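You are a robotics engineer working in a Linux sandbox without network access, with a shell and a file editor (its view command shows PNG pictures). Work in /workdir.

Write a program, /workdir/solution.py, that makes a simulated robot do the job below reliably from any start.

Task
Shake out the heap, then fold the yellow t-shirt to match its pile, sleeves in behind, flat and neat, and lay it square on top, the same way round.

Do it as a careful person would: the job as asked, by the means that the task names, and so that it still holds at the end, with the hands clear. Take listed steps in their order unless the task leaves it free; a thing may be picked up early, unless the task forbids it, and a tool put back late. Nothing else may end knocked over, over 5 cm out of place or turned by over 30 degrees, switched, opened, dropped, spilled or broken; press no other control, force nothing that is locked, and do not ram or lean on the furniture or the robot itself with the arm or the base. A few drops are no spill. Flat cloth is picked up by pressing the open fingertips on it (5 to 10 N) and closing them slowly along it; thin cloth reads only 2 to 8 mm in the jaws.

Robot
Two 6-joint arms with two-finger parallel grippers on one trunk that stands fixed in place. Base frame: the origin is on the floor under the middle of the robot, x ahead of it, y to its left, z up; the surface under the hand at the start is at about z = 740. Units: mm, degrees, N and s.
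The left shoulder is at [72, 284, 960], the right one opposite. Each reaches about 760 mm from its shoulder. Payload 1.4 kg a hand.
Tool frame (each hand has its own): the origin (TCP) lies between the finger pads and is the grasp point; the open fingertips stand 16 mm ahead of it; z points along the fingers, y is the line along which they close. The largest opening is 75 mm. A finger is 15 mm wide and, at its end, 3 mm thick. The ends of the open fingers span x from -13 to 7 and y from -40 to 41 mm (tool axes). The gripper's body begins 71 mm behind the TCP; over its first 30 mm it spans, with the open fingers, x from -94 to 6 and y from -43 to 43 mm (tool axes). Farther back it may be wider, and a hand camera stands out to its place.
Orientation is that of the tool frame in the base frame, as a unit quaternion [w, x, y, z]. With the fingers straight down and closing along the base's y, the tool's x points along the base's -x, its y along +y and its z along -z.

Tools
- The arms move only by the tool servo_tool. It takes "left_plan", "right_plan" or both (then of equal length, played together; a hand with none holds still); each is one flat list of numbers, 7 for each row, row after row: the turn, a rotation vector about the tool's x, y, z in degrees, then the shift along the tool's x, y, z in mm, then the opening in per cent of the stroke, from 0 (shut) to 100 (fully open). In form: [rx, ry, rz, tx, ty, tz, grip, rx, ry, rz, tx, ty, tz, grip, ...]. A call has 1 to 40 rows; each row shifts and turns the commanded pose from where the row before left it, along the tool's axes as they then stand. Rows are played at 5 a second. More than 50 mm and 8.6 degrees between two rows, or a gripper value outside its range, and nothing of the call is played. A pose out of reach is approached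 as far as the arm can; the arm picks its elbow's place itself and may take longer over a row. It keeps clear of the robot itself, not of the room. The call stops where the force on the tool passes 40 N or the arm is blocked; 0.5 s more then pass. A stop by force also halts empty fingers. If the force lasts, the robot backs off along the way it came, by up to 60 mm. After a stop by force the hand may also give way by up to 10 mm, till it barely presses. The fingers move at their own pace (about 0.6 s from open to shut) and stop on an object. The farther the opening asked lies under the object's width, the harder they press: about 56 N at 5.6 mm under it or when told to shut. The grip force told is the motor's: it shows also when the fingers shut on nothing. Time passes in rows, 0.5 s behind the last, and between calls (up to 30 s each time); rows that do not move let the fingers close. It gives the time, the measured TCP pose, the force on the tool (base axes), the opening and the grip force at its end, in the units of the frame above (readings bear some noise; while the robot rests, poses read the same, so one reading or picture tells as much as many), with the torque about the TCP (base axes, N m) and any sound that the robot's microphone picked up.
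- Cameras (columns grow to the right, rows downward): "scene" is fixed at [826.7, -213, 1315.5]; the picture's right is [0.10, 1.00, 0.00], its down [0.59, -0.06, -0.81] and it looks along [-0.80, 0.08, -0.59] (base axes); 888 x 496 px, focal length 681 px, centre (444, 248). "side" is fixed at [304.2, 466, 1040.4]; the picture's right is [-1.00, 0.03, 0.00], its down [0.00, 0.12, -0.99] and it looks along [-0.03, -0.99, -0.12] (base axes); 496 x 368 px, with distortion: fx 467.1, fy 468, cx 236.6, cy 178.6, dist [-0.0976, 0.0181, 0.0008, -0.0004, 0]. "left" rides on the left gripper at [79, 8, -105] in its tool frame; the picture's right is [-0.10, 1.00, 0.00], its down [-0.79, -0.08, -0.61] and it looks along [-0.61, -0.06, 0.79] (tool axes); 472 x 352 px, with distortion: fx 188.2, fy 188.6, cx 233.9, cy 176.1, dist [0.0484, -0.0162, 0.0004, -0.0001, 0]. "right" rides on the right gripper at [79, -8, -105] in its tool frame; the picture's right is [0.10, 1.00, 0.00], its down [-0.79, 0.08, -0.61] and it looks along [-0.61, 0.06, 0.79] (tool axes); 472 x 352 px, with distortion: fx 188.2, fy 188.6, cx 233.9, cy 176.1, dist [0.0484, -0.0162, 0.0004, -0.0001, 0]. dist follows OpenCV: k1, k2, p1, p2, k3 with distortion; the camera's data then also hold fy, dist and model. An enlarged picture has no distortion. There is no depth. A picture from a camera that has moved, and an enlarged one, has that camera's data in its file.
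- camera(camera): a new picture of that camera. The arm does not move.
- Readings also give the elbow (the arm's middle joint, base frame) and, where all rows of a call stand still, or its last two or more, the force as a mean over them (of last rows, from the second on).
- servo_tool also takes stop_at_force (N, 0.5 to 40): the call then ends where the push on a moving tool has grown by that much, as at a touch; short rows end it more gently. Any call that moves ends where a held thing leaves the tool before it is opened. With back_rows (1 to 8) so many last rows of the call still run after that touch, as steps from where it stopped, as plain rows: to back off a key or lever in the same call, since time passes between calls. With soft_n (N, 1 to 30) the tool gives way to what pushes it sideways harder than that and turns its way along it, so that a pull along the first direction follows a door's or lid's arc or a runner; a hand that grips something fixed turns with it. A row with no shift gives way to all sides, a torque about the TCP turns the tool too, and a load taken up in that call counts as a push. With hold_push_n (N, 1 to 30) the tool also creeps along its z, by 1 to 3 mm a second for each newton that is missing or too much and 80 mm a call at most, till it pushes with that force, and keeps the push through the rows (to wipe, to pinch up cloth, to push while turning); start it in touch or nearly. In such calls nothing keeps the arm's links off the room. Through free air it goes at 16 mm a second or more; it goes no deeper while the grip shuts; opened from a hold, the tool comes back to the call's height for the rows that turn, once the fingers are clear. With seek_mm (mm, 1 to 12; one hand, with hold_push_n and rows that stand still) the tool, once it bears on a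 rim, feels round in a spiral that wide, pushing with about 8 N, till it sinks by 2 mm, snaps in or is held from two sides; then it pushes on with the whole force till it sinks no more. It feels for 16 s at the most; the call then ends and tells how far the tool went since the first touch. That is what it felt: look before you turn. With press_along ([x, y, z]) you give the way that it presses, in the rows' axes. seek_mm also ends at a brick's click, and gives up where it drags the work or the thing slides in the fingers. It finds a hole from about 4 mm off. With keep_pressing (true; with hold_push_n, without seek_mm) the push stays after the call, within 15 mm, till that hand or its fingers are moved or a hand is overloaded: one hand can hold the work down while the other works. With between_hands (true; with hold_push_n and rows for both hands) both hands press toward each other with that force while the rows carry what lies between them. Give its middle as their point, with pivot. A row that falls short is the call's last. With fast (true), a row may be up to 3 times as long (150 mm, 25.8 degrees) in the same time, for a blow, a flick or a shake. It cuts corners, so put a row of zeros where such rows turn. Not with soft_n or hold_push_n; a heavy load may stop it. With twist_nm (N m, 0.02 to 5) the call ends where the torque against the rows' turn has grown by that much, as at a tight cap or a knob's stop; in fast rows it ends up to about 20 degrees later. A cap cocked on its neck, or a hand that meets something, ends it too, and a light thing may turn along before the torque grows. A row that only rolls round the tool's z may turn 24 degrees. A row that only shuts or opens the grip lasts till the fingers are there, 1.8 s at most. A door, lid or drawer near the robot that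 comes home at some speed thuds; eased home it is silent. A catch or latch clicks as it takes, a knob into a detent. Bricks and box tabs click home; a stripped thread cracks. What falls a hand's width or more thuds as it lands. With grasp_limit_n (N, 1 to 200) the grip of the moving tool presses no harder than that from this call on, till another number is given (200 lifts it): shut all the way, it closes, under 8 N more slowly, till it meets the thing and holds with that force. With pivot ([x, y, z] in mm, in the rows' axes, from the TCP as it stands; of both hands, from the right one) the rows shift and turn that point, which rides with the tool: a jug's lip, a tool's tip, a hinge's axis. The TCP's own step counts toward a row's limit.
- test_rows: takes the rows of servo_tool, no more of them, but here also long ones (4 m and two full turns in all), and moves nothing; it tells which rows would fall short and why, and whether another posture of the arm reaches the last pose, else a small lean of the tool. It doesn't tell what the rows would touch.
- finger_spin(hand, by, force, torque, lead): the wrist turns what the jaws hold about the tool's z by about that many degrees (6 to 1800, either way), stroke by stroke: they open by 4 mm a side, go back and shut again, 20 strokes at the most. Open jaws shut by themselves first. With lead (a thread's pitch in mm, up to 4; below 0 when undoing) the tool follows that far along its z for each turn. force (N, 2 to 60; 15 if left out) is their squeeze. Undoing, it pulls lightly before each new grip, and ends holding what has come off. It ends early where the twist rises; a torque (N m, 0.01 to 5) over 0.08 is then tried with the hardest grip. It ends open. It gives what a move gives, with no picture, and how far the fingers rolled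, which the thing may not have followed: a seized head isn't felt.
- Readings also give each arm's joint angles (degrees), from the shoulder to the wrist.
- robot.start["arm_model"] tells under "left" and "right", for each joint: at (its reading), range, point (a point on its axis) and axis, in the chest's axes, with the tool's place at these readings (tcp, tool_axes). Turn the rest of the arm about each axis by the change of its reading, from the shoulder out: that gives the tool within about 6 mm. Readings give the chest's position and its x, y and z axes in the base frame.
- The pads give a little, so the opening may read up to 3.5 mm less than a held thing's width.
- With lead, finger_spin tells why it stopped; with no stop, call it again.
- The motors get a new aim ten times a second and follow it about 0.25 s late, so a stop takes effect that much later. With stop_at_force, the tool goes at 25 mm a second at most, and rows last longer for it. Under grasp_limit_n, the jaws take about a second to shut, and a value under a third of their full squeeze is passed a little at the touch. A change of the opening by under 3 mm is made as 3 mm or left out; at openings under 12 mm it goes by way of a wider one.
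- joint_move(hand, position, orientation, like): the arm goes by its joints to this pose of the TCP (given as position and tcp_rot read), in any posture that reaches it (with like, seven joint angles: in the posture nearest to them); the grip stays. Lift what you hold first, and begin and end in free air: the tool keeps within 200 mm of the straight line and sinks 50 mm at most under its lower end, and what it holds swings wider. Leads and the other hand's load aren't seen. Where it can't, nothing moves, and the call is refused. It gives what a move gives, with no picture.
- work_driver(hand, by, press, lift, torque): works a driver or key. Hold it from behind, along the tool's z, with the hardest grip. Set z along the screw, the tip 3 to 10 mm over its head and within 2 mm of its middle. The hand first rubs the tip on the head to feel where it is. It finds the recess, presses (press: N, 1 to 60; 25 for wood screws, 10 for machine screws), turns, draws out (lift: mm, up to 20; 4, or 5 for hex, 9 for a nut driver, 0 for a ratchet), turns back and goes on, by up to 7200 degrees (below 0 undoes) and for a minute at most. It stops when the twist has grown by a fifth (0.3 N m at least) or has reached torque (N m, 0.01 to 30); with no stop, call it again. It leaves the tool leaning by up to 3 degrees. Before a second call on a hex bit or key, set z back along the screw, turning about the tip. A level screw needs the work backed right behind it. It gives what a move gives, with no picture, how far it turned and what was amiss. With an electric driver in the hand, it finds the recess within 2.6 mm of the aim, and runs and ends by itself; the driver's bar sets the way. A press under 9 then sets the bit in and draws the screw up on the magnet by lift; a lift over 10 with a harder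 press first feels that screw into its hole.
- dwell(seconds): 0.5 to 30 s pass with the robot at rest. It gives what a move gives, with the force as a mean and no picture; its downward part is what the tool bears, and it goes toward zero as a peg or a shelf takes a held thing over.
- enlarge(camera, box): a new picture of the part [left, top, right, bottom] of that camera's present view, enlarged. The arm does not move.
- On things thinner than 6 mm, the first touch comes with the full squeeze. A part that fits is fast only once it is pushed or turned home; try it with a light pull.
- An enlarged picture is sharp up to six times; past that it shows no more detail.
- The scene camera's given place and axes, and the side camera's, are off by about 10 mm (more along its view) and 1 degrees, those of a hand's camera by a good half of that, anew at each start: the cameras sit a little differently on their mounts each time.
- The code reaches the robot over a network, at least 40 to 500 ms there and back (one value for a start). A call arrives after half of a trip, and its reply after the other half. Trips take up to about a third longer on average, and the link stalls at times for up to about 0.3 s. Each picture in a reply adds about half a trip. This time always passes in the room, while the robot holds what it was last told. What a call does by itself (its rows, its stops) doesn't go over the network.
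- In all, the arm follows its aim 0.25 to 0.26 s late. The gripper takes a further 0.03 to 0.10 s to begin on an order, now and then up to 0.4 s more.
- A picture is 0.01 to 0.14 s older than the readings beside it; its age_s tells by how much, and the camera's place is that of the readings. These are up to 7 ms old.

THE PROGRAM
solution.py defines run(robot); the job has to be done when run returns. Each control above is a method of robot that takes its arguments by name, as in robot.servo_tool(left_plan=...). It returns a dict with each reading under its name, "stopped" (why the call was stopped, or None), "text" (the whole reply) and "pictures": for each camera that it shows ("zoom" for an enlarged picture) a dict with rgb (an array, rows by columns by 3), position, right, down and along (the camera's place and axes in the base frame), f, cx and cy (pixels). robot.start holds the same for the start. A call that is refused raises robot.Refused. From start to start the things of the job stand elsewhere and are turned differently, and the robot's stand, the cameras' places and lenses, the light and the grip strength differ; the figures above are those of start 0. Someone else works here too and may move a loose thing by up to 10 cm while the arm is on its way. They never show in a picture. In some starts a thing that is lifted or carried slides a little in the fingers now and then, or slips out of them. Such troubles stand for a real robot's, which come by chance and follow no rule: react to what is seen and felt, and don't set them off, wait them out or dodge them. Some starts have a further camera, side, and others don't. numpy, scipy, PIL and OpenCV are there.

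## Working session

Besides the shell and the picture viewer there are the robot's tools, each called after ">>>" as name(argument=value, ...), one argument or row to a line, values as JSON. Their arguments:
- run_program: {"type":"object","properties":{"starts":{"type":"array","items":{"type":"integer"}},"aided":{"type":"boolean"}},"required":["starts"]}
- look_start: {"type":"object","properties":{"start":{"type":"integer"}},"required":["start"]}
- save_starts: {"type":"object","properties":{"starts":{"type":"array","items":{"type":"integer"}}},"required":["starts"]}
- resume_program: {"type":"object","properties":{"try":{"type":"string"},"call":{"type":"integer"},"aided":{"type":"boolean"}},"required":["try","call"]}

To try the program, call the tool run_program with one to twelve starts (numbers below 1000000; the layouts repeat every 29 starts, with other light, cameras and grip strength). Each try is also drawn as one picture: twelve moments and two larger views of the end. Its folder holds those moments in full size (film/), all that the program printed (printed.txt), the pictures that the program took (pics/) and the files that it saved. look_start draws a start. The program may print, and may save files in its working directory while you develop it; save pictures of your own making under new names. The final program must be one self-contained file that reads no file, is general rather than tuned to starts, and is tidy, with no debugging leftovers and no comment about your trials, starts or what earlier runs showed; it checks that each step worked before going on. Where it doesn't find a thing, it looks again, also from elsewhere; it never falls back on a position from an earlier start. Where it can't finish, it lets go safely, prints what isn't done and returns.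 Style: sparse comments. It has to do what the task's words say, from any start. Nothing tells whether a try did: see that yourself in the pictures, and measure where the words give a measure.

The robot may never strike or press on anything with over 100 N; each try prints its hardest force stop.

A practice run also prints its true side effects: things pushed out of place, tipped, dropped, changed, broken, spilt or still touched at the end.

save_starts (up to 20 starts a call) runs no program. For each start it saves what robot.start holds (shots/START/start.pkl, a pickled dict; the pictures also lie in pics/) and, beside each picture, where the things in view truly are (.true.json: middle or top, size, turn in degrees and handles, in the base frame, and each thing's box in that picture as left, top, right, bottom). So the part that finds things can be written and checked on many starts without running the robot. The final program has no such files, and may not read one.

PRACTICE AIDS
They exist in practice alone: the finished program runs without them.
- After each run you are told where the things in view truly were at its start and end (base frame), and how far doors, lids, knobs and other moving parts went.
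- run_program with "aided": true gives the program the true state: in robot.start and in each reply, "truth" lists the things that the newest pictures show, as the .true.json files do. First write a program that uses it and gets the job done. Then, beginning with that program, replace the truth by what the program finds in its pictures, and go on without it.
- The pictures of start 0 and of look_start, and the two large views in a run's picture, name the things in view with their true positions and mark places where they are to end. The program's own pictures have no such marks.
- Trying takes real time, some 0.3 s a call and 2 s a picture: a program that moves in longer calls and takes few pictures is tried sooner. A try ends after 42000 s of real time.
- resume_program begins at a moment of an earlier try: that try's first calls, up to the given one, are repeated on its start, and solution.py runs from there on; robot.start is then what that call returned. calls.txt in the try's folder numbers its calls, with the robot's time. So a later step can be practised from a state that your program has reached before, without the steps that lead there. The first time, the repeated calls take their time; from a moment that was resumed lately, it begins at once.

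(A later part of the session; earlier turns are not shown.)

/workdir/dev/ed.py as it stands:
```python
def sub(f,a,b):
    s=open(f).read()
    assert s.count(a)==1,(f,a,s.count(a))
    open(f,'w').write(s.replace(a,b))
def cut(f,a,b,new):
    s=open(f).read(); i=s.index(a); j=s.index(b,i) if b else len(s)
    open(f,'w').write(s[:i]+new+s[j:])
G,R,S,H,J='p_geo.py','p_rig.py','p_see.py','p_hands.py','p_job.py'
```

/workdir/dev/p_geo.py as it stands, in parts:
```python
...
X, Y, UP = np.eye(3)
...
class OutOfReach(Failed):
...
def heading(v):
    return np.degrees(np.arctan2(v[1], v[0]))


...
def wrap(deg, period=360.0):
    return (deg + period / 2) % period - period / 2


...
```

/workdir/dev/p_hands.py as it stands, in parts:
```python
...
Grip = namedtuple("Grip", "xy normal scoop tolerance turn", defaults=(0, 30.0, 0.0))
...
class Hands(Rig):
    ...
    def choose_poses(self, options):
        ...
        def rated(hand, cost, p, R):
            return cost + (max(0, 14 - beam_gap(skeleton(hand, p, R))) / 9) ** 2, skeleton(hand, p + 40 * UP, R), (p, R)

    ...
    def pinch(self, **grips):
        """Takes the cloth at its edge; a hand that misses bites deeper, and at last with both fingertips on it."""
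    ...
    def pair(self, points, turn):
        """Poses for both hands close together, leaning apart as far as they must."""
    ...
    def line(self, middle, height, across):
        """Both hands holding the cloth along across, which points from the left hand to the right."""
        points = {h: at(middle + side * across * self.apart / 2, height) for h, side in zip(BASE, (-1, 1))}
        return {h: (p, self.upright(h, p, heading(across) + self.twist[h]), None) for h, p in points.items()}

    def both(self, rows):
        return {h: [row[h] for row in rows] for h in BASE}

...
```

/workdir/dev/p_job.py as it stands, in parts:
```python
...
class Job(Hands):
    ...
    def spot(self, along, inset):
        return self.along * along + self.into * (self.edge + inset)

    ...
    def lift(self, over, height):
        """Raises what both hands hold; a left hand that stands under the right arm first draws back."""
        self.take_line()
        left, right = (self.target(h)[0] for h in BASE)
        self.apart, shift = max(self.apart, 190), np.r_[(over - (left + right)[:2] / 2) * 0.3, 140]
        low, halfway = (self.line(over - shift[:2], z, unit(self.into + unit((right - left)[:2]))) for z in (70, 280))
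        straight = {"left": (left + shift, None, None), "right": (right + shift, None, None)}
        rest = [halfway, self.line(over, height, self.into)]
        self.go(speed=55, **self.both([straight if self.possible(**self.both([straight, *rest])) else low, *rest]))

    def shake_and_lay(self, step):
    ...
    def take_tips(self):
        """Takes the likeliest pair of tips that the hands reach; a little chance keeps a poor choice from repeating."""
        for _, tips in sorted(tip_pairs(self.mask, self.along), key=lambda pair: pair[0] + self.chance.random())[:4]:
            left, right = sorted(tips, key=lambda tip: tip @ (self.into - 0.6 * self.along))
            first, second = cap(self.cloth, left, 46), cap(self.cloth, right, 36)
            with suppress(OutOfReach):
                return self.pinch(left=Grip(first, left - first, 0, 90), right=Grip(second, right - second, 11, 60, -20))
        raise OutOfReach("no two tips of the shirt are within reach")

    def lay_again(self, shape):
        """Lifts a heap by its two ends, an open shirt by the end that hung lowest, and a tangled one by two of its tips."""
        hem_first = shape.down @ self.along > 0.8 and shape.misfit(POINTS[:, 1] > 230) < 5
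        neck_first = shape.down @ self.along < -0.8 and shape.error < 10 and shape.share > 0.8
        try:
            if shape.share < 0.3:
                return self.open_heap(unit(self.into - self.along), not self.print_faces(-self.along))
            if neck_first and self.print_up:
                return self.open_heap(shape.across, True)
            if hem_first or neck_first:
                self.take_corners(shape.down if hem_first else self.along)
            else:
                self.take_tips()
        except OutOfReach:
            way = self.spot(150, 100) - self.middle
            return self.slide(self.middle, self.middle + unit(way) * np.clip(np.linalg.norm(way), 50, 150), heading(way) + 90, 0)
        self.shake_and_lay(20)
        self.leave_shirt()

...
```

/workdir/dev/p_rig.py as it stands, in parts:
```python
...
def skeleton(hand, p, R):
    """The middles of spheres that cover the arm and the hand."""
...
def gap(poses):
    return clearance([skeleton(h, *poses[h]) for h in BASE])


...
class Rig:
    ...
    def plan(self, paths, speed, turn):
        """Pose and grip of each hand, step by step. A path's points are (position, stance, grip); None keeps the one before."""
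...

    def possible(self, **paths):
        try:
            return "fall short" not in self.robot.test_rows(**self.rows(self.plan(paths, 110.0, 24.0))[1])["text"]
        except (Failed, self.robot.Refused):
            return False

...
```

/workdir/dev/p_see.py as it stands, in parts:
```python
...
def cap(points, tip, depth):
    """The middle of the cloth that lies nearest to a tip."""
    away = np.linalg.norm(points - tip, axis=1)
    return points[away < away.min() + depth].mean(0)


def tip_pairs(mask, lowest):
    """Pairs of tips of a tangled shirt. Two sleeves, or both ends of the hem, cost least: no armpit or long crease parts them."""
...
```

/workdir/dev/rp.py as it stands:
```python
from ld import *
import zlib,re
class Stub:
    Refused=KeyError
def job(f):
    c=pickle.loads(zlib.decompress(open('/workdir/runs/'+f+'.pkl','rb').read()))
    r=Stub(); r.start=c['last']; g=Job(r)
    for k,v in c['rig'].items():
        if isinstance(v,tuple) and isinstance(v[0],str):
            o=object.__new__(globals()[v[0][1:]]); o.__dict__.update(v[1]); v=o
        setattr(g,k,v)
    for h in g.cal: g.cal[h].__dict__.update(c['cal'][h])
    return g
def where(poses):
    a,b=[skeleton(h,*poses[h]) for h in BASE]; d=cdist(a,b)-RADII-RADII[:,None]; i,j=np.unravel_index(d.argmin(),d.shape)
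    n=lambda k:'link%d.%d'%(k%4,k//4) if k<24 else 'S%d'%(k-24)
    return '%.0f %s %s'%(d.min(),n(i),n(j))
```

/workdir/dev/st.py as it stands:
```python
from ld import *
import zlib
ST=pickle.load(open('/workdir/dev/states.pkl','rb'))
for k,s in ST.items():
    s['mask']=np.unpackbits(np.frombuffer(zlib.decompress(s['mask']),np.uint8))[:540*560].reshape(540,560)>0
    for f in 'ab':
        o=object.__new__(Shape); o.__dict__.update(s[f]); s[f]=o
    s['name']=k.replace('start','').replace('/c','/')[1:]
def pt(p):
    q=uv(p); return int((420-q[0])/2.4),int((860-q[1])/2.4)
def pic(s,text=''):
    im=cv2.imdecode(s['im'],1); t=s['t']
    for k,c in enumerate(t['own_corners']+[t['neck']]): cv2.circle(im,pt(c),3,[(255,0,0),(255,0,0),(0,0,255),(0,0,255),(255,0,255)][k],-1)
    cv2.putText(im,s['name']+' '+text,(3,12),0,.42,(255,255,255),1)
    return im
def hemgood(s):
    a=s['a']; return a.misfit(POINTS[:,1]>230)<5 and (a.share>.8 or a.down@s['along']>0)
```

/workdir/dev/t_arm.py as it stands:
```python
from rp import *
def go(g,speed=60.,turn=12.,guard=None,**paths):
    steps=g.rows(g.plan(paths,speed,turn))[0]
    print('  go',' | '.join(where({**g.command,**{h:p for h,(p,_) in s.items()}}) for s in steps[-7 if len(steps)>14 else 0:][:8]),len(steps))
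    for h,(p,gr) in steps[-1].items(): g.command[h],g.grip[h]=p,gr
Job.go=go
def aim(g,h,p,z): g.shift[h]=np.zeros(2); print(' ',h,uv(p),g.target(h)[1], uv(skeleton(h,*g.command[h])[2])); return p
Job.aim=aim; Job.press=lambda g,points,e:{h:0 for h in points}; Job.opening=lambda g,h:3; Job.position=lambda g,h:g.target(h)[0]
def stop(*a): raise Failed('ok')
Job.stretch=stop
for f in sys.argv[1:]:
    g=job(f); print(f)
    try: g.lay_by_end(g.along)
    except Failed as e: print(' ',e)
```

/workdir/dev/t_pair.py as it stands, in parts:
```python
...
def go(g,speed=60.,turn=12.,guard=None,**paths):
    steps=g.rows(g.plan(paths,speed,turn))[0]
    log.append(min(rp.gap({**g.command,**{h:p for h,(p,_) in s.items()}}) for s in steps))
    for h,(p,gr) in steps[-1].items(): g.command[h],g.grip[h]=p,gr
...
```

View /workdir/v/a.jpg

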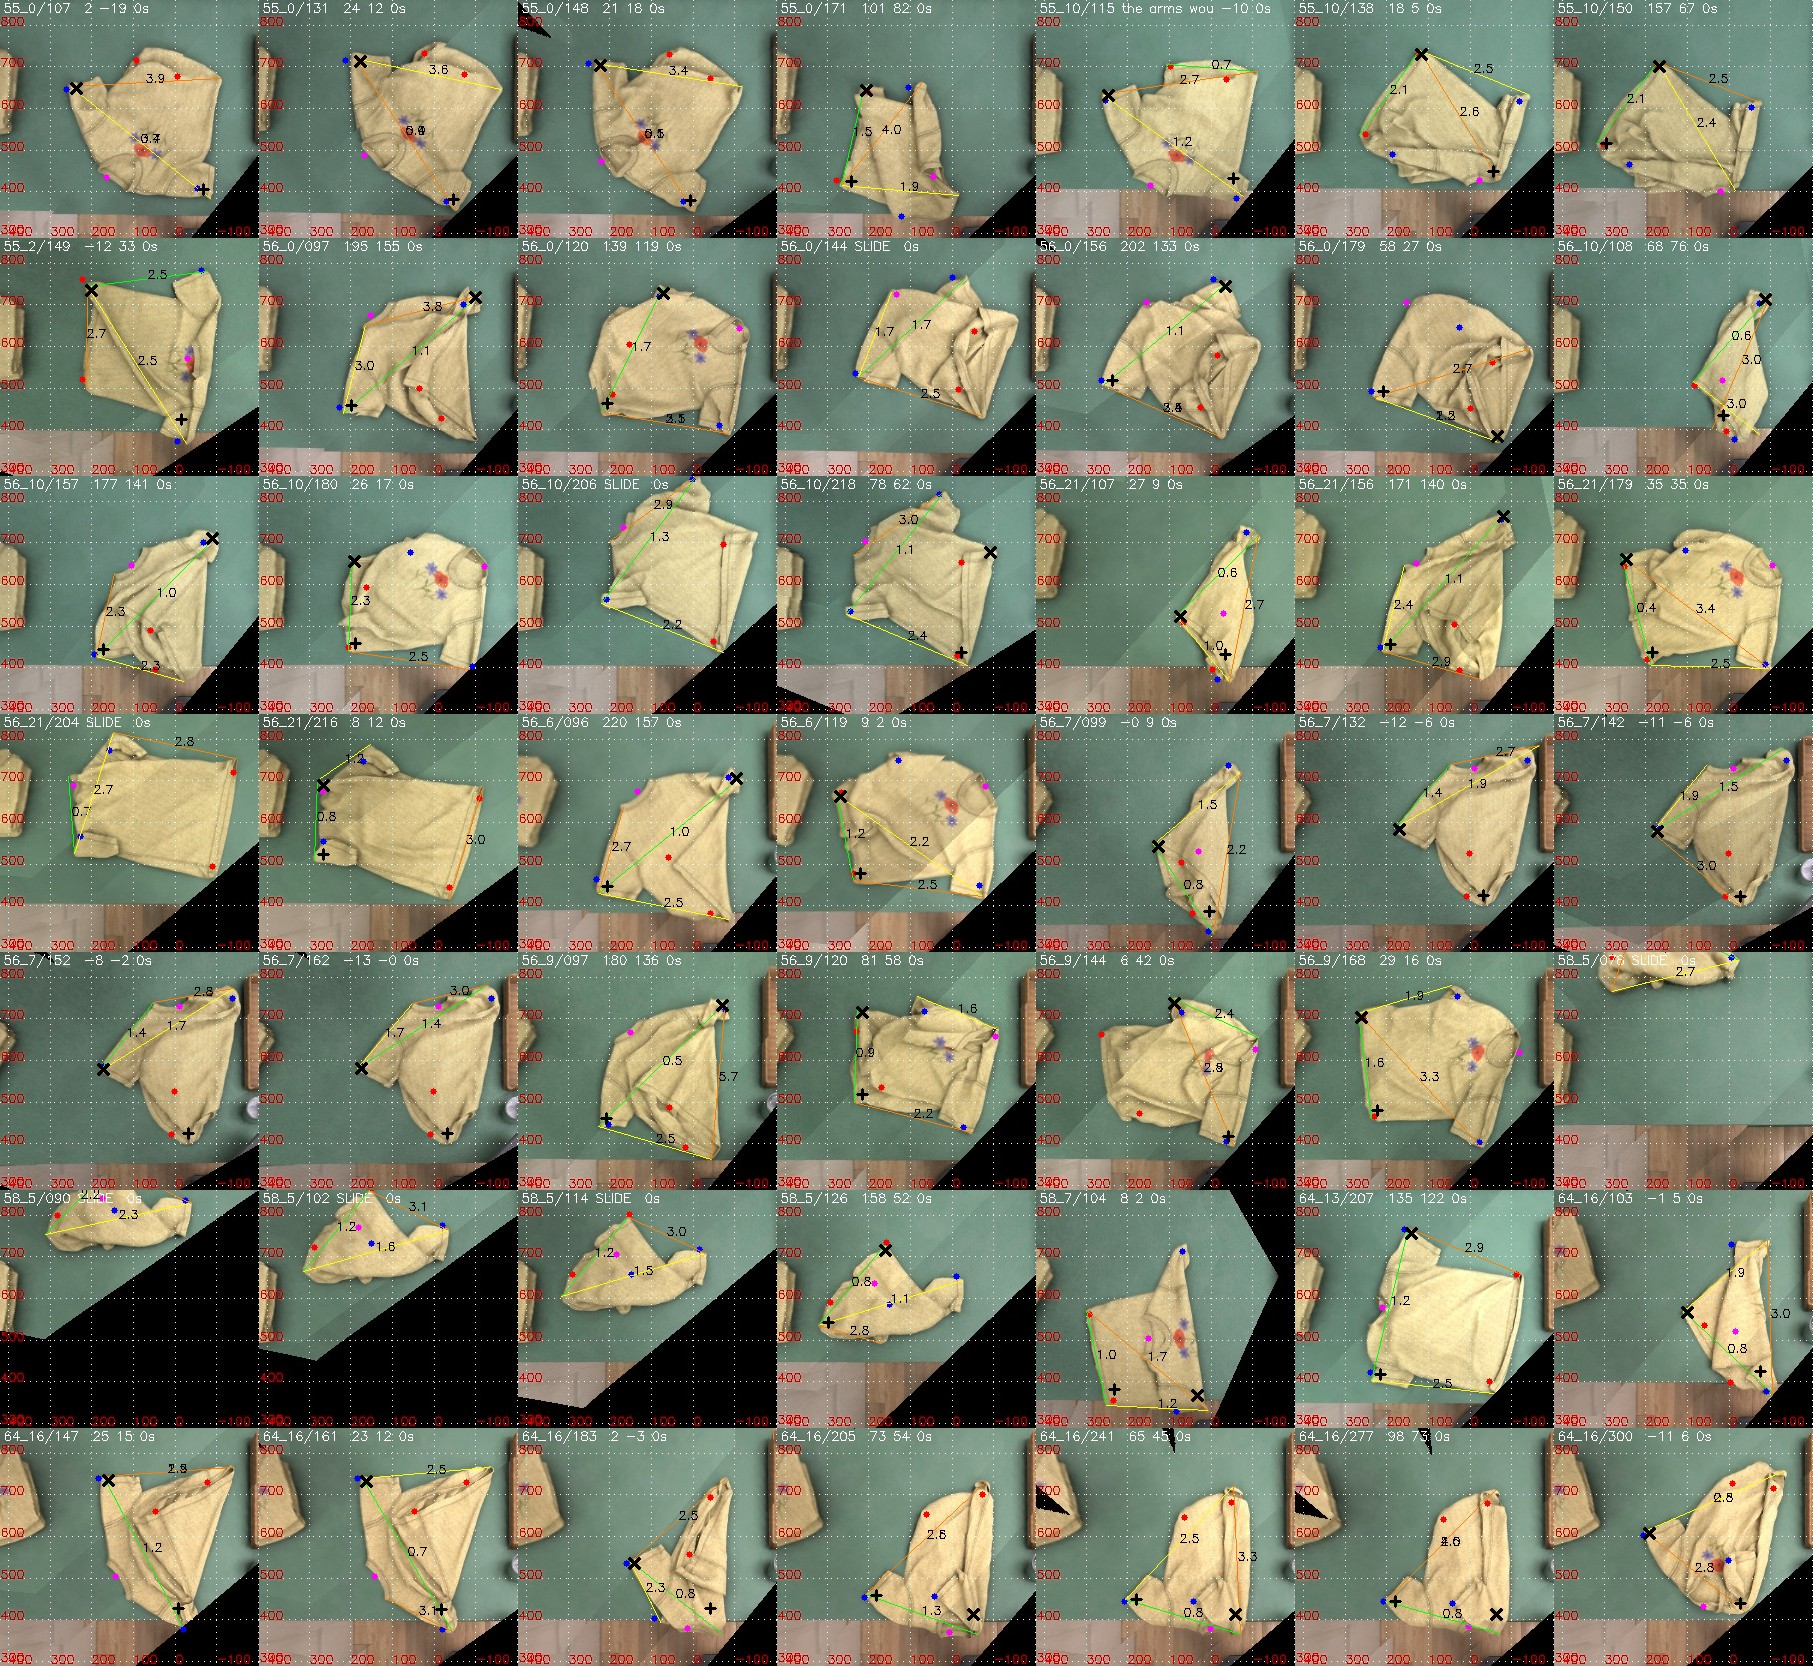

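```bash
cd /workdir/dev && sed -i 's/    try: g.lay_by_end(g.along)/    try: g.lay_again(fit_shirt(g.mask,heading(g.along)))/; s/^def stop/def possible(g,**paths):\n    try: return min(gap({h:p for h,(p,_) in s.items()}) for s in g.plan(paths,55,12))>0\n    except Failed: return False\nJob.possible=possible\nclass Z:\n    random=staticmethod(lambda:0)\nJob.chance=Z\ndef stop/' t_arm.py && sed -i 's/steps\[-7 if len(steps)>14 else 0:\]\[:8\]/(steps[-4:] if speed==75 else steps[:6])/; s/^    print(.  go./    if speed in (75,55): print("  go"/' t_arm.py && python3 t_arm.py 055_start0/c107 055_start10/c115 056_start7/c132 064_start16/c103 064_start16/c183 056_start6/c119 058_start7/c104 066_start13/c231 066_start13/c387 066_start20/c228 066_start21/c207
```

```text
055_start0/c107
  go 55 S1 link2.0 | 18 S1 link1.3 | 2 S0 link1.3 | 2 S0 link1.3 14
  left [-69.3 406.3 746.2] [ 54.7 -14.4  10. ] [ 152.6   55.9 1093.8]
  right [237.3 647.6 747. ] [ 20.8  30.3 -49.9] [  -6.4  456.2 1071.1]
  go 27 link3.4 link1.3 | 23 link3.4 link2.0 | 12 link3.5 link2.0 | 2 link3.5 link2.0 | 2 link3.5 link2.0 | -5 S1 link2.0 12
  ok
055_start10/c115
  go 37 S1 link2.0 | 11 S0 link2.0 | -10 link3.5 link2.0 | -9 link3.5 link2.0 14
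  left [-53.  430.5 745.9] [ 49.3 -19.1  15.7] [ 154.7   76.7 1056.1]
  right [246.2 630.7 747. ] [ 19.2  29.  -44.3] [   3.4  453.2 1062. ]
  the arms would come too close
056_start7/c132
  go 35 link3.5 link2.0 | 9 link3.2 link2.0 | -8 link3.0 link2.0 | -12 link3.0 link2.0 13
  left [-32.  423.7 745.2] [ 40.9 -17.8  19.4] [ 148.7   83.2 1031.3]
  right [169.9 583.6 744.6] [  6.8 -12.7  27.5] [   5.5  409.9 1114.4]
  go 9 link3.0 link2.0 | 3 link3.2 link2.0 | -6 link3.5 link2.0 | 4 link3.5 link2.0 | 11 link3.5 link2.0 | 10 S1 link2.0 11
  ok
064_start16/c103
  go 59 S1 link1.2 | 27 S1 link1.2 | 2 link3.3 link1.3 | -1 link3.3 link1.3 15
  left [-76.1 425.1 745.6] [ 46.5 -13.5  12.5] [ 137.8   78.3 1031.6]
  right [100.4 566.5 743. ] [-6.4 -4.9 52.6] [ -30.2  428.3 1129. ]
  go 36 link3.2 link1.3 | 29 link3.2 link2.0 | 17 link3.3 link2.0 | 5 link3.5 link2.0 | 15 link3.5 link2.0 | 21 link3.5 link2.0 12
  ok
064_start16/c183
  go 60 link3.5 link2.0 | 30 link3.3 link2.0 | 6 link3.2 link1.3 | 2 link3.2 link1.3 16
  left [-42.  426.1 745.2] [ 42.7 -11.8  12.5] [ 147.6   80.8 1037.4]
  right [140.2 534.8 743. ] [-7.2 -3.5 63.9] [ -10.2  415.8 1124.1]
  go 26 link3.0 link2.0 | 17 link3.1 link2.0 | 8 link3.3 link2.0 | -3 link3.5 link2.0 | 8 link3.5 link2.0 | 15 link3.5 link2.0 12
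  ok
056_start6/c119
  go 72 link3.5 link2.0 | 40 link3.5 link2.2 | 15 link3.3 link2.2 | 9 link3.4 link2.2 12
  left [220.  478.3 744.8] [ 37.8  14.1 -17.4] [ 227.3  103.1 1031.5]
  right [267.6 661.2 747. ] [ 28.2 -26.1  34.3] [  43.2  413.2 1057.1]
  go 17 link3.5 link2.3 | 11 link3.5 link2.2 | 2 link3.5 link2.2 | 33 S3 S4 | 42 S3 S4 | 55 S3 S4 9
  ok
058_start7/c104
  go 125 link3.5 link2.0 | 75 link3.3 link2.0 | 29 link3.0 link2.0 | 30 link3.0 link2.0 11
  left [232.3 382.1 742.6] [ 12.6  15.7 -50.5] [ 228.6   99.6 1043.1]
  right [286.3 566.7 745.6] [ 15.1  21.3 -59.1] [  34.6  414.4 1071.2]
  go 33 link3.1 link2.2 | 37 link3.3 link2.2 | 31 link3.5 link2.0 | 47 link3.5 link2.2 | 52 S0 link2.3 | 45 S1 link3.5 9
  ok
066_start13/c231
  go 89 S1 link1.2 | 44 S1 link1.2 | 14 S0 link1.3 | 19 S0 link1.3 18
  left [-34.9 375.8 744.8] [ 34.1 -22.2  29.1] [ 151.3   72.  1063.5]
  right [195.8 653.8 745.1] [  6.8  17.5 104.9] [ -28.1  479.1 1057.2]
  go 47 link3.4 link2.0 | 45 link3.5 link2.0 | 40 link3.5 link2.0 | 41 link3.5 link2.0 | 35 S1 link2.0 | 26 S1 link2.0 11
  ok
066_start13/c387
  go 80 S1 link1.2 | 36 S1 link1.2 | 1 link3.5 link1.3 | 8 link3.4 link1.3 17
  left [-36.6 377.7 744.4] [ 31.9 -17.6  25.9] [ 142.6   75.6 1045.8]
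  right [142.2 624.2 744. ] [-4.4  7.1 83.6] [ -26.6  474.6 1064.3]
  go 36 link3.3 link1.3 | 37 link3.4 link2.0 | 35 link3.5 link2.0 | 32 link3.5 link2.0 | 35 link3.5 link2.0 | 36 S0 link2.0 12
  ok
066_start20/c228
  go 81 S1 link1.2 | 37 S1 link1.2 | 10 S0 link1.2 | 9 S0 link1.2 18
  left [-41.  375.2 745.2] [ 41.7 -15.5  16.7] [ 151.5   52.3 1098.4]
  right [195.3 636.  744. ] [ 3.5  8.9 96.9] [ -14.9  466.5 1064.4]
  go 46 link3.5 link1.3 | 47 link3.5 link2.0 | 40 link3.5 link2.0 | 33 link3.5 link2.0 | 35 S0 link2.0 | 29 S1 link2.0 12
  ok
066_start21/c207
  go 98 S1 link2.0 | 61 S1 link2.0 | 34 link3.4 link2.0 | 34 link3.4 link2.0 14
  left [ 63.1 454.5 745.2] [ 39.9 -20.4  22.7] [ 197.2   97.6 1034.2]
  right [206.9 666.9 745.6] [ 17.1  20.5 -49.5] [  -7.3  457.6 1069.9]
  go 53 link3.2 link2.0 | 45 S0 link2.0 | 19 S1 link2.0 | 22 S1 link2.0 | 23 S1 link2.0 | 16 S1 link2.2 9
  ok
```

```bash
cd /workdir/dev && python3 - <<'E'
from ed import *
sub(H,"skeleton(hand, p + 40 * UP, R)","skeleton(hand, p + 62 * UP, R)")
sub(R,'''    def possible(self''','''    def room(self, **paths):
        """The least gap between the arms on the way."""
        try:
            return min(gap({h: pose for h, (pose, _) in step.items()}) for step in self.plan(paths, 55.0, 12.0))
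        except Failed:
            return -np.inf

    def possible(self''')
sub(J,'''        rest = [halfway, self.line(over, height, self.into)]
        self.go(speed=55, **self.both([straight if self.possible(**self.both([straight, *rest])) else low, *rest]))
''','''        ways = [self.both([first, halfway, self.line(over, height, self.into)]) for first in (straight, low)]
        self.go(speed=55, **max(ways, key=lambda way: min(25, self.room(**way))))
''')
cut(J,"        for _, tips in sorted(tip_pairs","        raise OutOfReach(\"no two",'''        pairs = sorted(tip_pairs(self.mask, self.along), key=lambda pair: pair[0] + self.chance.random())
        for _, tips in pairs[:2 if self.middle @ self.into > self.edge + 170 else 4]:
            left, right = sorted(tips, key=lambda tip: tip @ (self.into - 0.6 * self.along))
            first, second = cap(self.cloth, left, 46), cap(self.cloth, right, 36)
            turn = np.clip(1.3 * wrap(heading(right - left) - heading(self.into)), -45, 80)
            with suppress(OutOfReach):
                return self.pinch(left=Grip(first, left - first, 0, 90), right=Grip(second, right - second, 11, 60, turn))
''')
sub(J,"self.spot(150, 100) - self.middle","self.spot(150, 120) - self.middle")
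E
python3 t_pair.py 49 112 j
```

```text
111
```

View /workdir/v/a.jpg

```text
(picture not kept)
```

```bash
cd /workdir/dev && python3 - <<'E'
from ed import *
sub(J,'''        for _, tips in pairs[:2 if self.middle @ self.into > self.edge + 170 else 4]:
            left, right = sorted(tips, key=lambda tip: tip @ (self.into - 0.6 * self.along))
''','''        for (_, tips), slant in itertools.product(pairs[:2 if self.middle @ self.into > self.edge + 170 else 4], (1.0, 0.5)):
            left, right = sorted(tips, key=lambda tip: tip @ (self.into - slant * self.along))
''')
sub(J,"self.chance.random())","0.8 * self.chance.random())")
E
python3 t_pair.py 84 160 g
```

```text
178
```

View /workdir/v/a.jpg

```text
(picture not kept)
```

```bash
cd /workdir/runs && for s in 2 21; do grep -E "find|box|push|behind|GAVE|END" 066_start$s/log.txt | cut -c1-170; echo; done; sed -n '/halved/,$p' 066_start1/log.txt | grep -vE "aim|closed" | cut -c1-170
```

```text
== find #47 t=83 real 221 top 852.0 open 0.21 (376, 621, 95) (381, 614, 98)
    box [362. 606.] theta 95 [160. 193.] fill 0.94
    push [ 1 -9 75] [437. 606.] 88.49
behind   #49 t=87.4 r uv [247. 605. 751.] err [-1.  1.  4.] F [-1. -1.  1.] open 0.0 st [44. 11. 90.]
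pushed   #50 t=92.2 r uv [347. 616. 747.] err [-3. -0.  4.] F [-2. -2.  1.] open 0.0 st [51.  6. 90.]
== find #55 t=98 real 239 top 852.0 open 0.21 (447, 628, 89) (451, 622, 92)
    box [434. 614.] theta 89 [159. 192.] fill 0.95
GAVE UP the shirt could not be laid out flat
== find #378 t=563 real 3619 top 763.0 open 0.51 (447, 628, 89) (451, 622, 92)
    box [437. 614.] theta 88 [162. 193.] fill 0.94
GAVE UP the pile is not back in its place
END 574.8 home [362. 606.] pile [437. 614.] 6.6977996826171875 [160. 193.] [162. 193.]

== find #47 t=75 real 219 top 852.0 open 0.21 (338, 659, 92) (342, 653, 94)
    box [334. 654.] theta 91 [162. 193.] fill 0.94
    push [  1   0 105] [439. 656.] 91.01
behind   #49 t=79.0 r uv [217. 653. 751.] err [-2.  1.  4.] F [-1. -2.  1.] open 0.0 st [45. 12. 90.]
pushed   #50 t=85.0 r uv [349. 654. 745.] err [-3.  1.  3.] F [-2. -1.  0.] open 0.0 st [53.  4. 90.]
== find #55 t=90 real 239 top 852.0 open 0.21 (434, 673, 95) (439, 667, 98)
    box [430. 667.] theta 95 [163. 192.] fill 0.94
GAVE UP the shirt could not be laid out flat
== find #391 t=539 real 3977 top 771.0 open 0.93 (434, 673, 95) (439, 667, 98)
    box [429. 668.] theta 94 [163. 192.] fill 0.94
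GAVE UP the pile is not back in its place
END 550.3 home [334. 654.] pile [429. 668.] -3.231311798095703 [162. 193.] [163. 192.]

halved   #447 t=726.8 l uv [  3. 416. 765.] err [4. 3. 5.] F [ 1. -1.  1.] open 2.0 st [48. -0. -0.]
halved   #447 t=726.8 r uv [ 15. 546. 765.] err [-2.  2.  5.] F [ 1. -1.  1.] open 2.1 st [  8.   8. -13.]
== shirt #456 t=738 real 4316 top 784.0 open 0.26
== find #460 t=742 real 4319 top 784.0 open 0.26 (484, 619, 96) (489, 613, 98)
    box [ 64. 477.] theta 177 [182. 187.] fill 0.91
== find #464 t=747 real 4322 top 784.0 open 0.26 (484, 619, 96) (489, 613, 98)
    box [481. 613.] theta 95 [161. 192.] fill 0.94
on pile  #466 t=752.7 r uv [452. 597. 777.] err [21. 11. 55.] F [2. 0. 3.] open 0.0 st [58.  0. 90.]
drawn    #468 t=757.3 r uv [321. 448. 772.] err [25. 25. 51.] F [1. 2. 5.] open 0.0 st [58.  0. 90.]
== find #473 t=764 real 4338 top 784.0 open 0.26 (354, 472, 92) (359, 466, 95)
    box [352. 466.] theta 91 [160. 187.] fill 0.95
    push [  1  54 135] [442. 555.] 161.78
behind   #475 t=768.9 r uv [237. 412. 748.] err [-2.  3.  1.] F [-0.  0.  1.] open 0.0 st [ 33.   8. -90.]
pushed   #476 t=779.7 r uv [466. 451. 749.] err [-1. -1.  5.] F [-4. -1.  1.] open 0.0 st [ 55.  -4. -90.]
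== find #481 t=786 real 4362 top 784.0 open 0.26 (460, 552, 154) (469, 554, 156)
    box [462. 549.] theta 156 [160. 178.] fill 0.96
    push [ 2 45 45] [506. 544.] 175.61
behind   #483 t=791.5 r uv [322. 562. 751.] err [-3.  1.  5.] F [-1. -1.  0.] open 0.0 st [47. 12. 90.]
pushed   #484 t=796.2 r uv [399. 507. 746.] err [-4.  1.  4.] F [-1. -1. -1.] open 0.0 st [50.  5. 90.]
== find #489 t=803 real 4375 top 784.0 open 0.26 (492, 554, 162) (500, 559, 163)
    box [494. 552.] theta 163 [159. 176.] fill 0.96
    push [ 2 54 30] [524. 551.] 178.41
behind   #491 t=807.8 r uv [352. 541. 754.] err [-3.  2.  7.] F [-2.  0.  0.] open 0.0 st [49.  9. 90.]
pushed   #492 t=811.9 r uv [419. 500. 742.] err [-3.  2.  1.] F [-2. -2.  1.] open 0.0 st [52.  4. 90.]
== find #497 t=818 real 4388 top 784.0 open 0.26 (508, 556, 165) (515, 561, 167)
    box [509. 553.] theta 166 [160. 176.] fill 0.97
on pile  #499 t=823.7 r uv [476. 540. 776.] err [17. 10. 52.] F [-2. -0.  4.] open 0.0 st [58.  0. 90.]
drawn    #501 t=828.4 r uv [271. 454. 772.] err [28. 17. 48.] F [ 2. -0.  3.] open 0.0 st [58.  0. 90.]
== find #506 t=835 real 4417 top 784.0 open 0.26 (308, 472, 166) (316, 477, 168)
    box [311. 468.] theta 166 [164. 178.] fill 0.96
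== find #510 t=840 real 4421 top 784.0 open 0.26 (308, 472, 166) (316, 477, 168)
    box [ 64. 476.] theta 177 [181. 187.] fill 0.90
pressed  #514 t=847.7 l uv [139. 417. 751.] err [-6. 21. 27.] F [-1.  0.  6.] open 40.0 st [ 29.   4. -24.]
pressed  #514 t=847.7 r uv [142. 545. 747.] err [ 4.  4. 17.] F [0. 0. 5.] open 26.0 st [-11.   8.  53.]
pinched  #516 t=850.4 l uv [126. 412. 761.] err [0. 2. 3.] F [ 0. -3. -1.] open 7.8 st [ 29.   4. -24.]
pinched  #516 t=850.4 r uv [129. 536. 752.] err [ 1. -5. -5.] F [-0. -0.  0.] open 2.4 st [-11.   8.  53.]
    held at [-70. -63.] [ 62. -65.]
laid     #517 t=855.0 l uv [359. 392. 803.] err [-4.  4.  6.] F [-1. -0.  1.] open 7.8 st [ 46.  -0. -13.]
laid     #517 t=855.0 r uv [391. 520. 805.] err [-3.  3.  9.] F [-3. -2.  0.] open 2.4 st [30. 13. 60.]
== find #524 t=864 real 4560 top 821.0 open 0.28 (308, 472, 166) (316, 477, 168)
    box [297. 466.] theta 173 [175. 189.] fill 0.92
    push [  1 -36 105] [350. 555.] 136.35
behind   #526 t=869.6 r uv [243. 356. 749.] err [-4. -2.  2.] F [-1. -0.  1.] open 0.0 st [ 32. -24. -90.]
pushed   #527 t=877.1 r uv [261. 516. 745.] err [-6. -1.  1.] F [-1. -0.  1.] open 0.0 st [ 38.  -7. -90.]
== find #532 t=884 real 4630 top 820.0 open 0.28 (359, 524, 120) (366, 515, 122)
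    box [353. 535.] theta 126 [175. 188.] fill 0.93
    push [ 1 18 60] [396. 577.] 136.52
behind   #534 t=888.9 r uv [271. 451. 747.] err [-1. -1.  0.] F [-0. -0.  1.] open 0.0 st [ 38.  -5. -90.]
pushed   #535 t=893.5 r uv [346. 499. 746.] err [-3. -2.  1.] F [-2. -2.  0.] open 0.0 st [ 45.  -7. -90.]
== find #540 t=900 real 4678 top 820.0 open 0.28 (412, 557, 119) (416, 548, 120)
    box [407. 569.] theta 125 [177. 190.] fill 0.93
    push [  1 -27  90] [491. 598.] 101.34
behind   #542 t=904.8 r uv [297. 525. 752.] err [-1. -0.  5.] F [-1. -1. -0.] open 0.0 st [44. -2. 90.]
pushed   #543 t=910.9 r uv [397. 609. 747.] err [-2.  2.  5.] F [-1. -2.  1.] open 0.0 st [55.  2. 90.]
== find #548 t=917 real 4730 top 820.0 open 0.27 (484, 567, 86) (488, 561, 87)
    box [488. 566.] theta 91 [181. 199.] fill 0.91
GAVE UP the pile is not back in its place
END 930.8 home [481. 611.] pile [488. 566.] 4.071117401123075 [161. 191.] [181. 199.]
```

```bash
cd /workdir/dev && cat > pushes.py <<'E'
import re,glob,sys,numpy as np
np.set_printoptions(precision=0,suppress=True)
num=lambda s,k:np.array(re.findall(r'\[([^\]]*)\]',s)[k].split(),float)
for g in sys.argv[1:]:
  for d in sorted(glob.glob('/workdir/runs/'+g)):
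    L=open(d+'/log.txt').read().split('\n')
    F=[i for i,l in enumerate(L) if l.startswith('== find')]
    tr=lambda i:np.array(re.findall(r'\((\d+), (\d+), (\d+)\)',L[i]),float)
    seen=lambda i:np.r_[num(L[i+1],0),float(L[i+1].split('theta')[1].split()[0])]
    S=[i for i,l in enumerate(L) if l.startswith('    held at [')]
    if not S or not len(tr(F[0])): continue
    home=tr(F[0]); bias=seen(F[0])-home.mean(0)
    print(d[14:],'home',home.mean(0),'END off',np.linalg.norm((tr(F[-1])-home)[:,:2],axis=1),(tr(F[-1])-home)[:,2],(tr(F[-1])-home).mean(0)[:2])
    for i in range(S[-1],len(L)):
        if L[i].startswith('    push '):
            a=max(f for f in F if f<i); b=min(f for f in F if f>i)
            pred=np.r_[num(L[i],1),float(L[i].split()[-1])%360]
            print('    ',num(L[i],0),'pred move',pred-seen(a),'true move',(tr(b)-tr(a)).mean(0),'seen err',seen(a)-tr(a).mean(0)-bias,seen(b)-tr(b).mean(0)-bias)
E
python3 pushes.py '06[346]_*'
```

```text
064_start11 home [504. 553.  98.] END off [167. 162.] [73. 72.] [-152.  -64.]
     [  1. -45.  75.] pred move [ 50.  55. -33.] true move [0. 0. 0.] seen err [-12. -16.   4.] [ 36.   0. -44.]
     [ 1. 27. 90.] pred move [68. 57. 24.] true move [36. 22.  7.] seen err [ 36.   0. -44.] [ 42.  -0. -52.]
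     [ 1. 45. 60.] pred move [43. 41. 26.] true move [20. 12.  4.] seen err [ 42.  -0. -52.] [ 36.  -6. -66.]
     [  0. -45.  75.] pred move [ 13.  72. -33.] true move [0. 0. 0.] seen err [ 36.  -6. -66.] [ 34.  -1. -70.]
     [  0. -45.  75.] pred move [ 16.  72. -32.] true move [0. 0. 0.] seen err [ 30.  -5. -68.] [ 34.   0. -70.]
     [  0. -45.  75.] pred move [ 15.  73. -32.] true move [0. 0. 0.] seen err [ 30.  -5. -68.] [ 32.  -6. -70.]
064_start12 home [456. 506.  90.] END off [125. 142.] [0. 0.] [-128.  -39.]
     [ 1. 45. 75.] pred move [68. 30. 33.] true move [2. 0. 0.] seen err [-6. -4.  0.] [36. 19. 22.]
     [  1. -18. 135.] pred move [133.  19. -23.] true move [23.  6. -2.] seen err [18. 11. 20.] [34. 13. 20.]
064_start13 home [449. 630. 100.] END off [225. 214.] [66. 65.] [-148. -162.]
     [  1.  -9. 120.] pred move [ 45. 111. -11.] true move [0. 0. 0.] seen err [10.  4. -0.] [ 56.  18. -50.]
     [ 1.  0. 75.] pred move [19. 73.  0.] true move [0. 0. 0.] seen err [14.  6. -0.] [52. 14. 38.]
     [  1.  -9. 120.] pred move [ 43. 112. -10.] true move [0. 0. 0.] seen err [14.  4. -0.] [ 56.  18. -50.]
     [  1.  -9. 120.] pred move [ 44. 112. -10.] true move [0. 0. 0.] seen err [14.  4. -0.] [ 58.  16. -52.]
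     [ 1.  0. 75.] pred move [19. 72. -0.] true move [0. 0. 0.] seen err [14.  6.  0.] [20.  2.  0.]
     [ 1.  0. 75.] pred move [19. 73. -0.] true move [0. 0. 0.] seen err [10.  4.  0.] [18.  2. -0.]
064_start14 home [488. 554.  84.] END off [5. 6.] [ 1. -1.] [-4.  4.]
     [  1. -36. 210.] pred move [178.  82. -73.] true move [180.  87. -74.] seen err [8. 4. 2.] [18.  4.  3.]
064_start17 home [470. 539. 118.] END off [138. 125.] [47. 47.] [-94. -92.]
     [ 2.  0. 75.] pred move [ 73. -19.   0.] true move [ 72. -19.  -2.] seen err [ 2.  0. -2.] [11.  3.  0.]
     [  1. -36. 120.] pred move [ 80.  87. -42.] true move [0. 0. 0.] seen err [11.  3.  0.] [11.  0.  0.]
     [  1. -36. 135.] pred move [ 93.  92. -47.] true move [0. 0. 0.] seen err [9. 2. 0.] [13. -1.  1.]
     [  1. -36. 135.] pred move [ 93.  92. -47.] true move [0. 0. 0.] seen err [9. 3. 0.] [10. -1.  0.]
     [  1. -36. 135.] pred move [ 93.  93. -47.] true move [0. 0. 0.] seen err [8. 2. 0.] [9. 0. 0.]
     [  1. -36. 135.] pred move [ 93.  93. -47.] true move [0. 0. 0.] seen err [8. 2. 0.] [11. -2.  0.]
064_start19 home [380. 693.  74.] END off [36. 31.] [13. 12.] [32. -8.]
     [  1. -54.  90.] pred move [ 75.  45. -47.] true move [ 82.  35. -48.] seen err [ 7. 17. -1.] [23. 17.  0.]
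     [  0. -54.  30.] pred move [  0.  30. -16.] true move [ -1.  38. -15.] seen err [23. 17.  0.] [26.  9.  4.]
     [ 0. -9. 90.] pred move [ 1. 90. -7.] true move [-16.  88.  15.] seen err [26.  9.  4.] [27. 18.  4.]
     [  1. -54.  30.] pred move [ 30.   2. -15.] true move [ 46.   4. -21.] seen err [27. 18.  4.] [18.  2. -8.]
064_start26 home [474. 626.  84.] END off [27. 28.] [-5. -6.] [-16. -22.]
     [  1. -27.  90.] pred move [ 51.  74. -24.] true move [ 16.  27. -13.] seen err [16. 16.  2.] [24. 19. -0.]
     [  1. -18.  45.] pred move [28. 35. -8.] true move [ 36.  38. -15.] seen err [22. 19.  2.] [26. 22.  2.]
     [  1. -54.  90.] pred move [ 85.  18. -47.] true move [ 94.  24. -56.] seen err [26. 22.  2.] [28.  0.  4.]
064_start28 home [490. 511.  94.] END off [148. 142.] [58. 59.] [-132.  -62.]
     [  2. -36.  75.] pred move [ 73. -16. -27.] true move [ 62. -14. -22.] seen err [-9. -6. 12.] [-4.  6. 12.]
     [  1. -54. 150.] pred move [125.  60. -78.] true move [0. 0. 0.] seen err [-4.  6. 12.] [ -2.   2. -76.]
     [  0. -27.  90.] pred move [ 46.  77. -24.] true move [0. 0. 0.] seen err [ -2.   4. -76.] [  0.  -2. -76.]
     [  0. -27.  90.] pred move [ 46.  76. -24.] true move [0. 0. 0.] seen err [ -2.   4. -76.] [  2.  -2. -76.]
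     [ 0. -9. 75.] pred move [28. 70. -7.] true move [0. 0. 0.] seen err [ -0.   4. -78.] [ -2.   0. -74.]
     [  0. -27.  90.] pred move [ 46.  77. -24.] true move [0. 0. 0.] seen err [ -4.   4. -76.] [  2.  -2. -78.]
064_start5 home [458. 602.  90.] END off [41. 13.] [-9. -6.] [-12. -24.]
     [  2. -36.  60.] pred move [ 52. -28. -20.] true move [0. 0. 0.] seen err [-8. 16.  2.] [-4. 16.  4.]
     [  2. -36.  60.] pred move [ 53. -29. -21.] true move [ 50. -36. -28.] seen err [-6. 15.  2.] [ 2. 24.  4.]
     [  1. -54.  90.] pred move [ 82.  30. -47.] true move [0. 0. 0.] seen err [ 2. 24.  4.] [ 4. 23.  4.]
     [  1. -54.  90.] pred move [ 83.  29. -47.] true move [ 75.  30. -55.] seen err [ 2. 24.  4.] [14. 14.  2.]
064_start7 home [478. 630. 118.] END off [13. 13.] [-1. -2.] [  0. -13.]
     [  1. -27. 135.] pred move [ 85. 102. -35.] true move [ 90.  96. -48.] seen err [10.  8. -1.] [20. 10.  2.]
     [ 1.  0. 90.] pred move [80. 42.  0.] true move [92. 51.  1.] seen err [20. 10.  2.] [22. 13.  2.]
066_start1 home [486. 616.  97.] END off [52. 52.] [-10. -11.] [ -0. -52.]
     [  1. -36. 105.] pred move [ 53.  89. -37.] true move [ 50.  45. -46.] seen err [-10.  -4.   8.] [-4. 20.  7.]
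     [ 1. 18. 60.] pred move [43. 42. 11.] true move [52. 33. -2.] seen err [-4. 20.  7.] [-2. 22.  8.]
     [  1. -27.  90.] pred move [ 84.  29. -24.] true move [ 72.  12. -33.] seen err [-2. 22.  8.] [8. 7. 6.]
066_start11 home [504. 553.  98.] END off [9. 8.] [-6. -7.] [ 6. -6.]
     [  1. -36. 105.] pred move [ 73.  73. -36.] true move [ 67.  56. -46.] seen err [-10. -22.   0.] [ 3. -7.  1.]
     [  1.  -9. 135.] pred move [129.  39. -12.] true move [138.  32. -22.] seen err [ 3. -7.  1.] [10. -2.  4.]
066_start12 home [456. 506.  90.] END off [11.  9.] [-10. -11.] [ 3. 10.]
     [  2. -27.  30.] pred move [ 27. -12.  -8.] true move [ 22. -10.  -6.] seen err [-4. -6.  6.] [-3. -4.  7.]
     [  1. -45. 165.] pred move [138.  68. -72.] true move [137.  64. -72.] seen err [-3. -4.  7.] [ 2. -2. -0.]
066_start17 home [470. 539. 118.] END off [5. 4.] [-6. -7.] [-4. -1.]
     [ 2.  9. 75.] pred move [ 74. -14.   7.] true move [ 78. -12.   5.] seen err [ 2. -4. -6.] [ 4. -5. -4.]
     [  1. -45. 120.] pred move [ 78.  86. -52.] true move [ 78.  82. -63.] seen err [ 4. -5. -4.] [12.  4. -4.]
066_start28 home [490. 511.  94.] END off [23. 29.] [ 4. 13.] [  8. -24.]
     [ 2.  0. 90.] pred move [ 87. -23.  -0.] true move [ 71. -19.   1.] seen err [-16.   4.   2.] [-13.   2.   2.]
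     [  1. -54. 150.] pred move [123.  65. -78.] true move [117.  43. -62.] seen err [-13.   2.   2.] [ 4. 20.  6.]
066_start4 home [478. 586.  58.] END off [13. 14.] [10.  9.] [-8. 10.]
     [  1. -54. 150.] pred move [129.  49. -78.] true move [103.  16. -79.] seen err [-4.  4.  8.] [6. 2. 6.]
     [  0. -18. 120.] pred move [ 52. 108. -21.] true move [ 49. 114.  -4.] seen err [6. 2. 6.] [6. 1. 6.]
066_start5 home [458. 602.  90.] END off [15. 13.] [7. 5.] [14.  1.]
     [  2. -27.  90.] pred move [ 84. -31. -23.] true move [ 72. -28. -28.] seen err [-2. 14.  0.] [ 4. 20.  2.]
     [ 2.  0. 45.] pred move [ 38. -23.   0.] true move [ 29. -22.  -4.] seen err [ 4. 20.  2.] [ 6. 22.  2.]
     [  1. -54.  75.] pred move [ 66.  33. -39.] true move [ 64.  28. -46.] seen err [ 6. 22.  2.] [17.  6.  4.]
```

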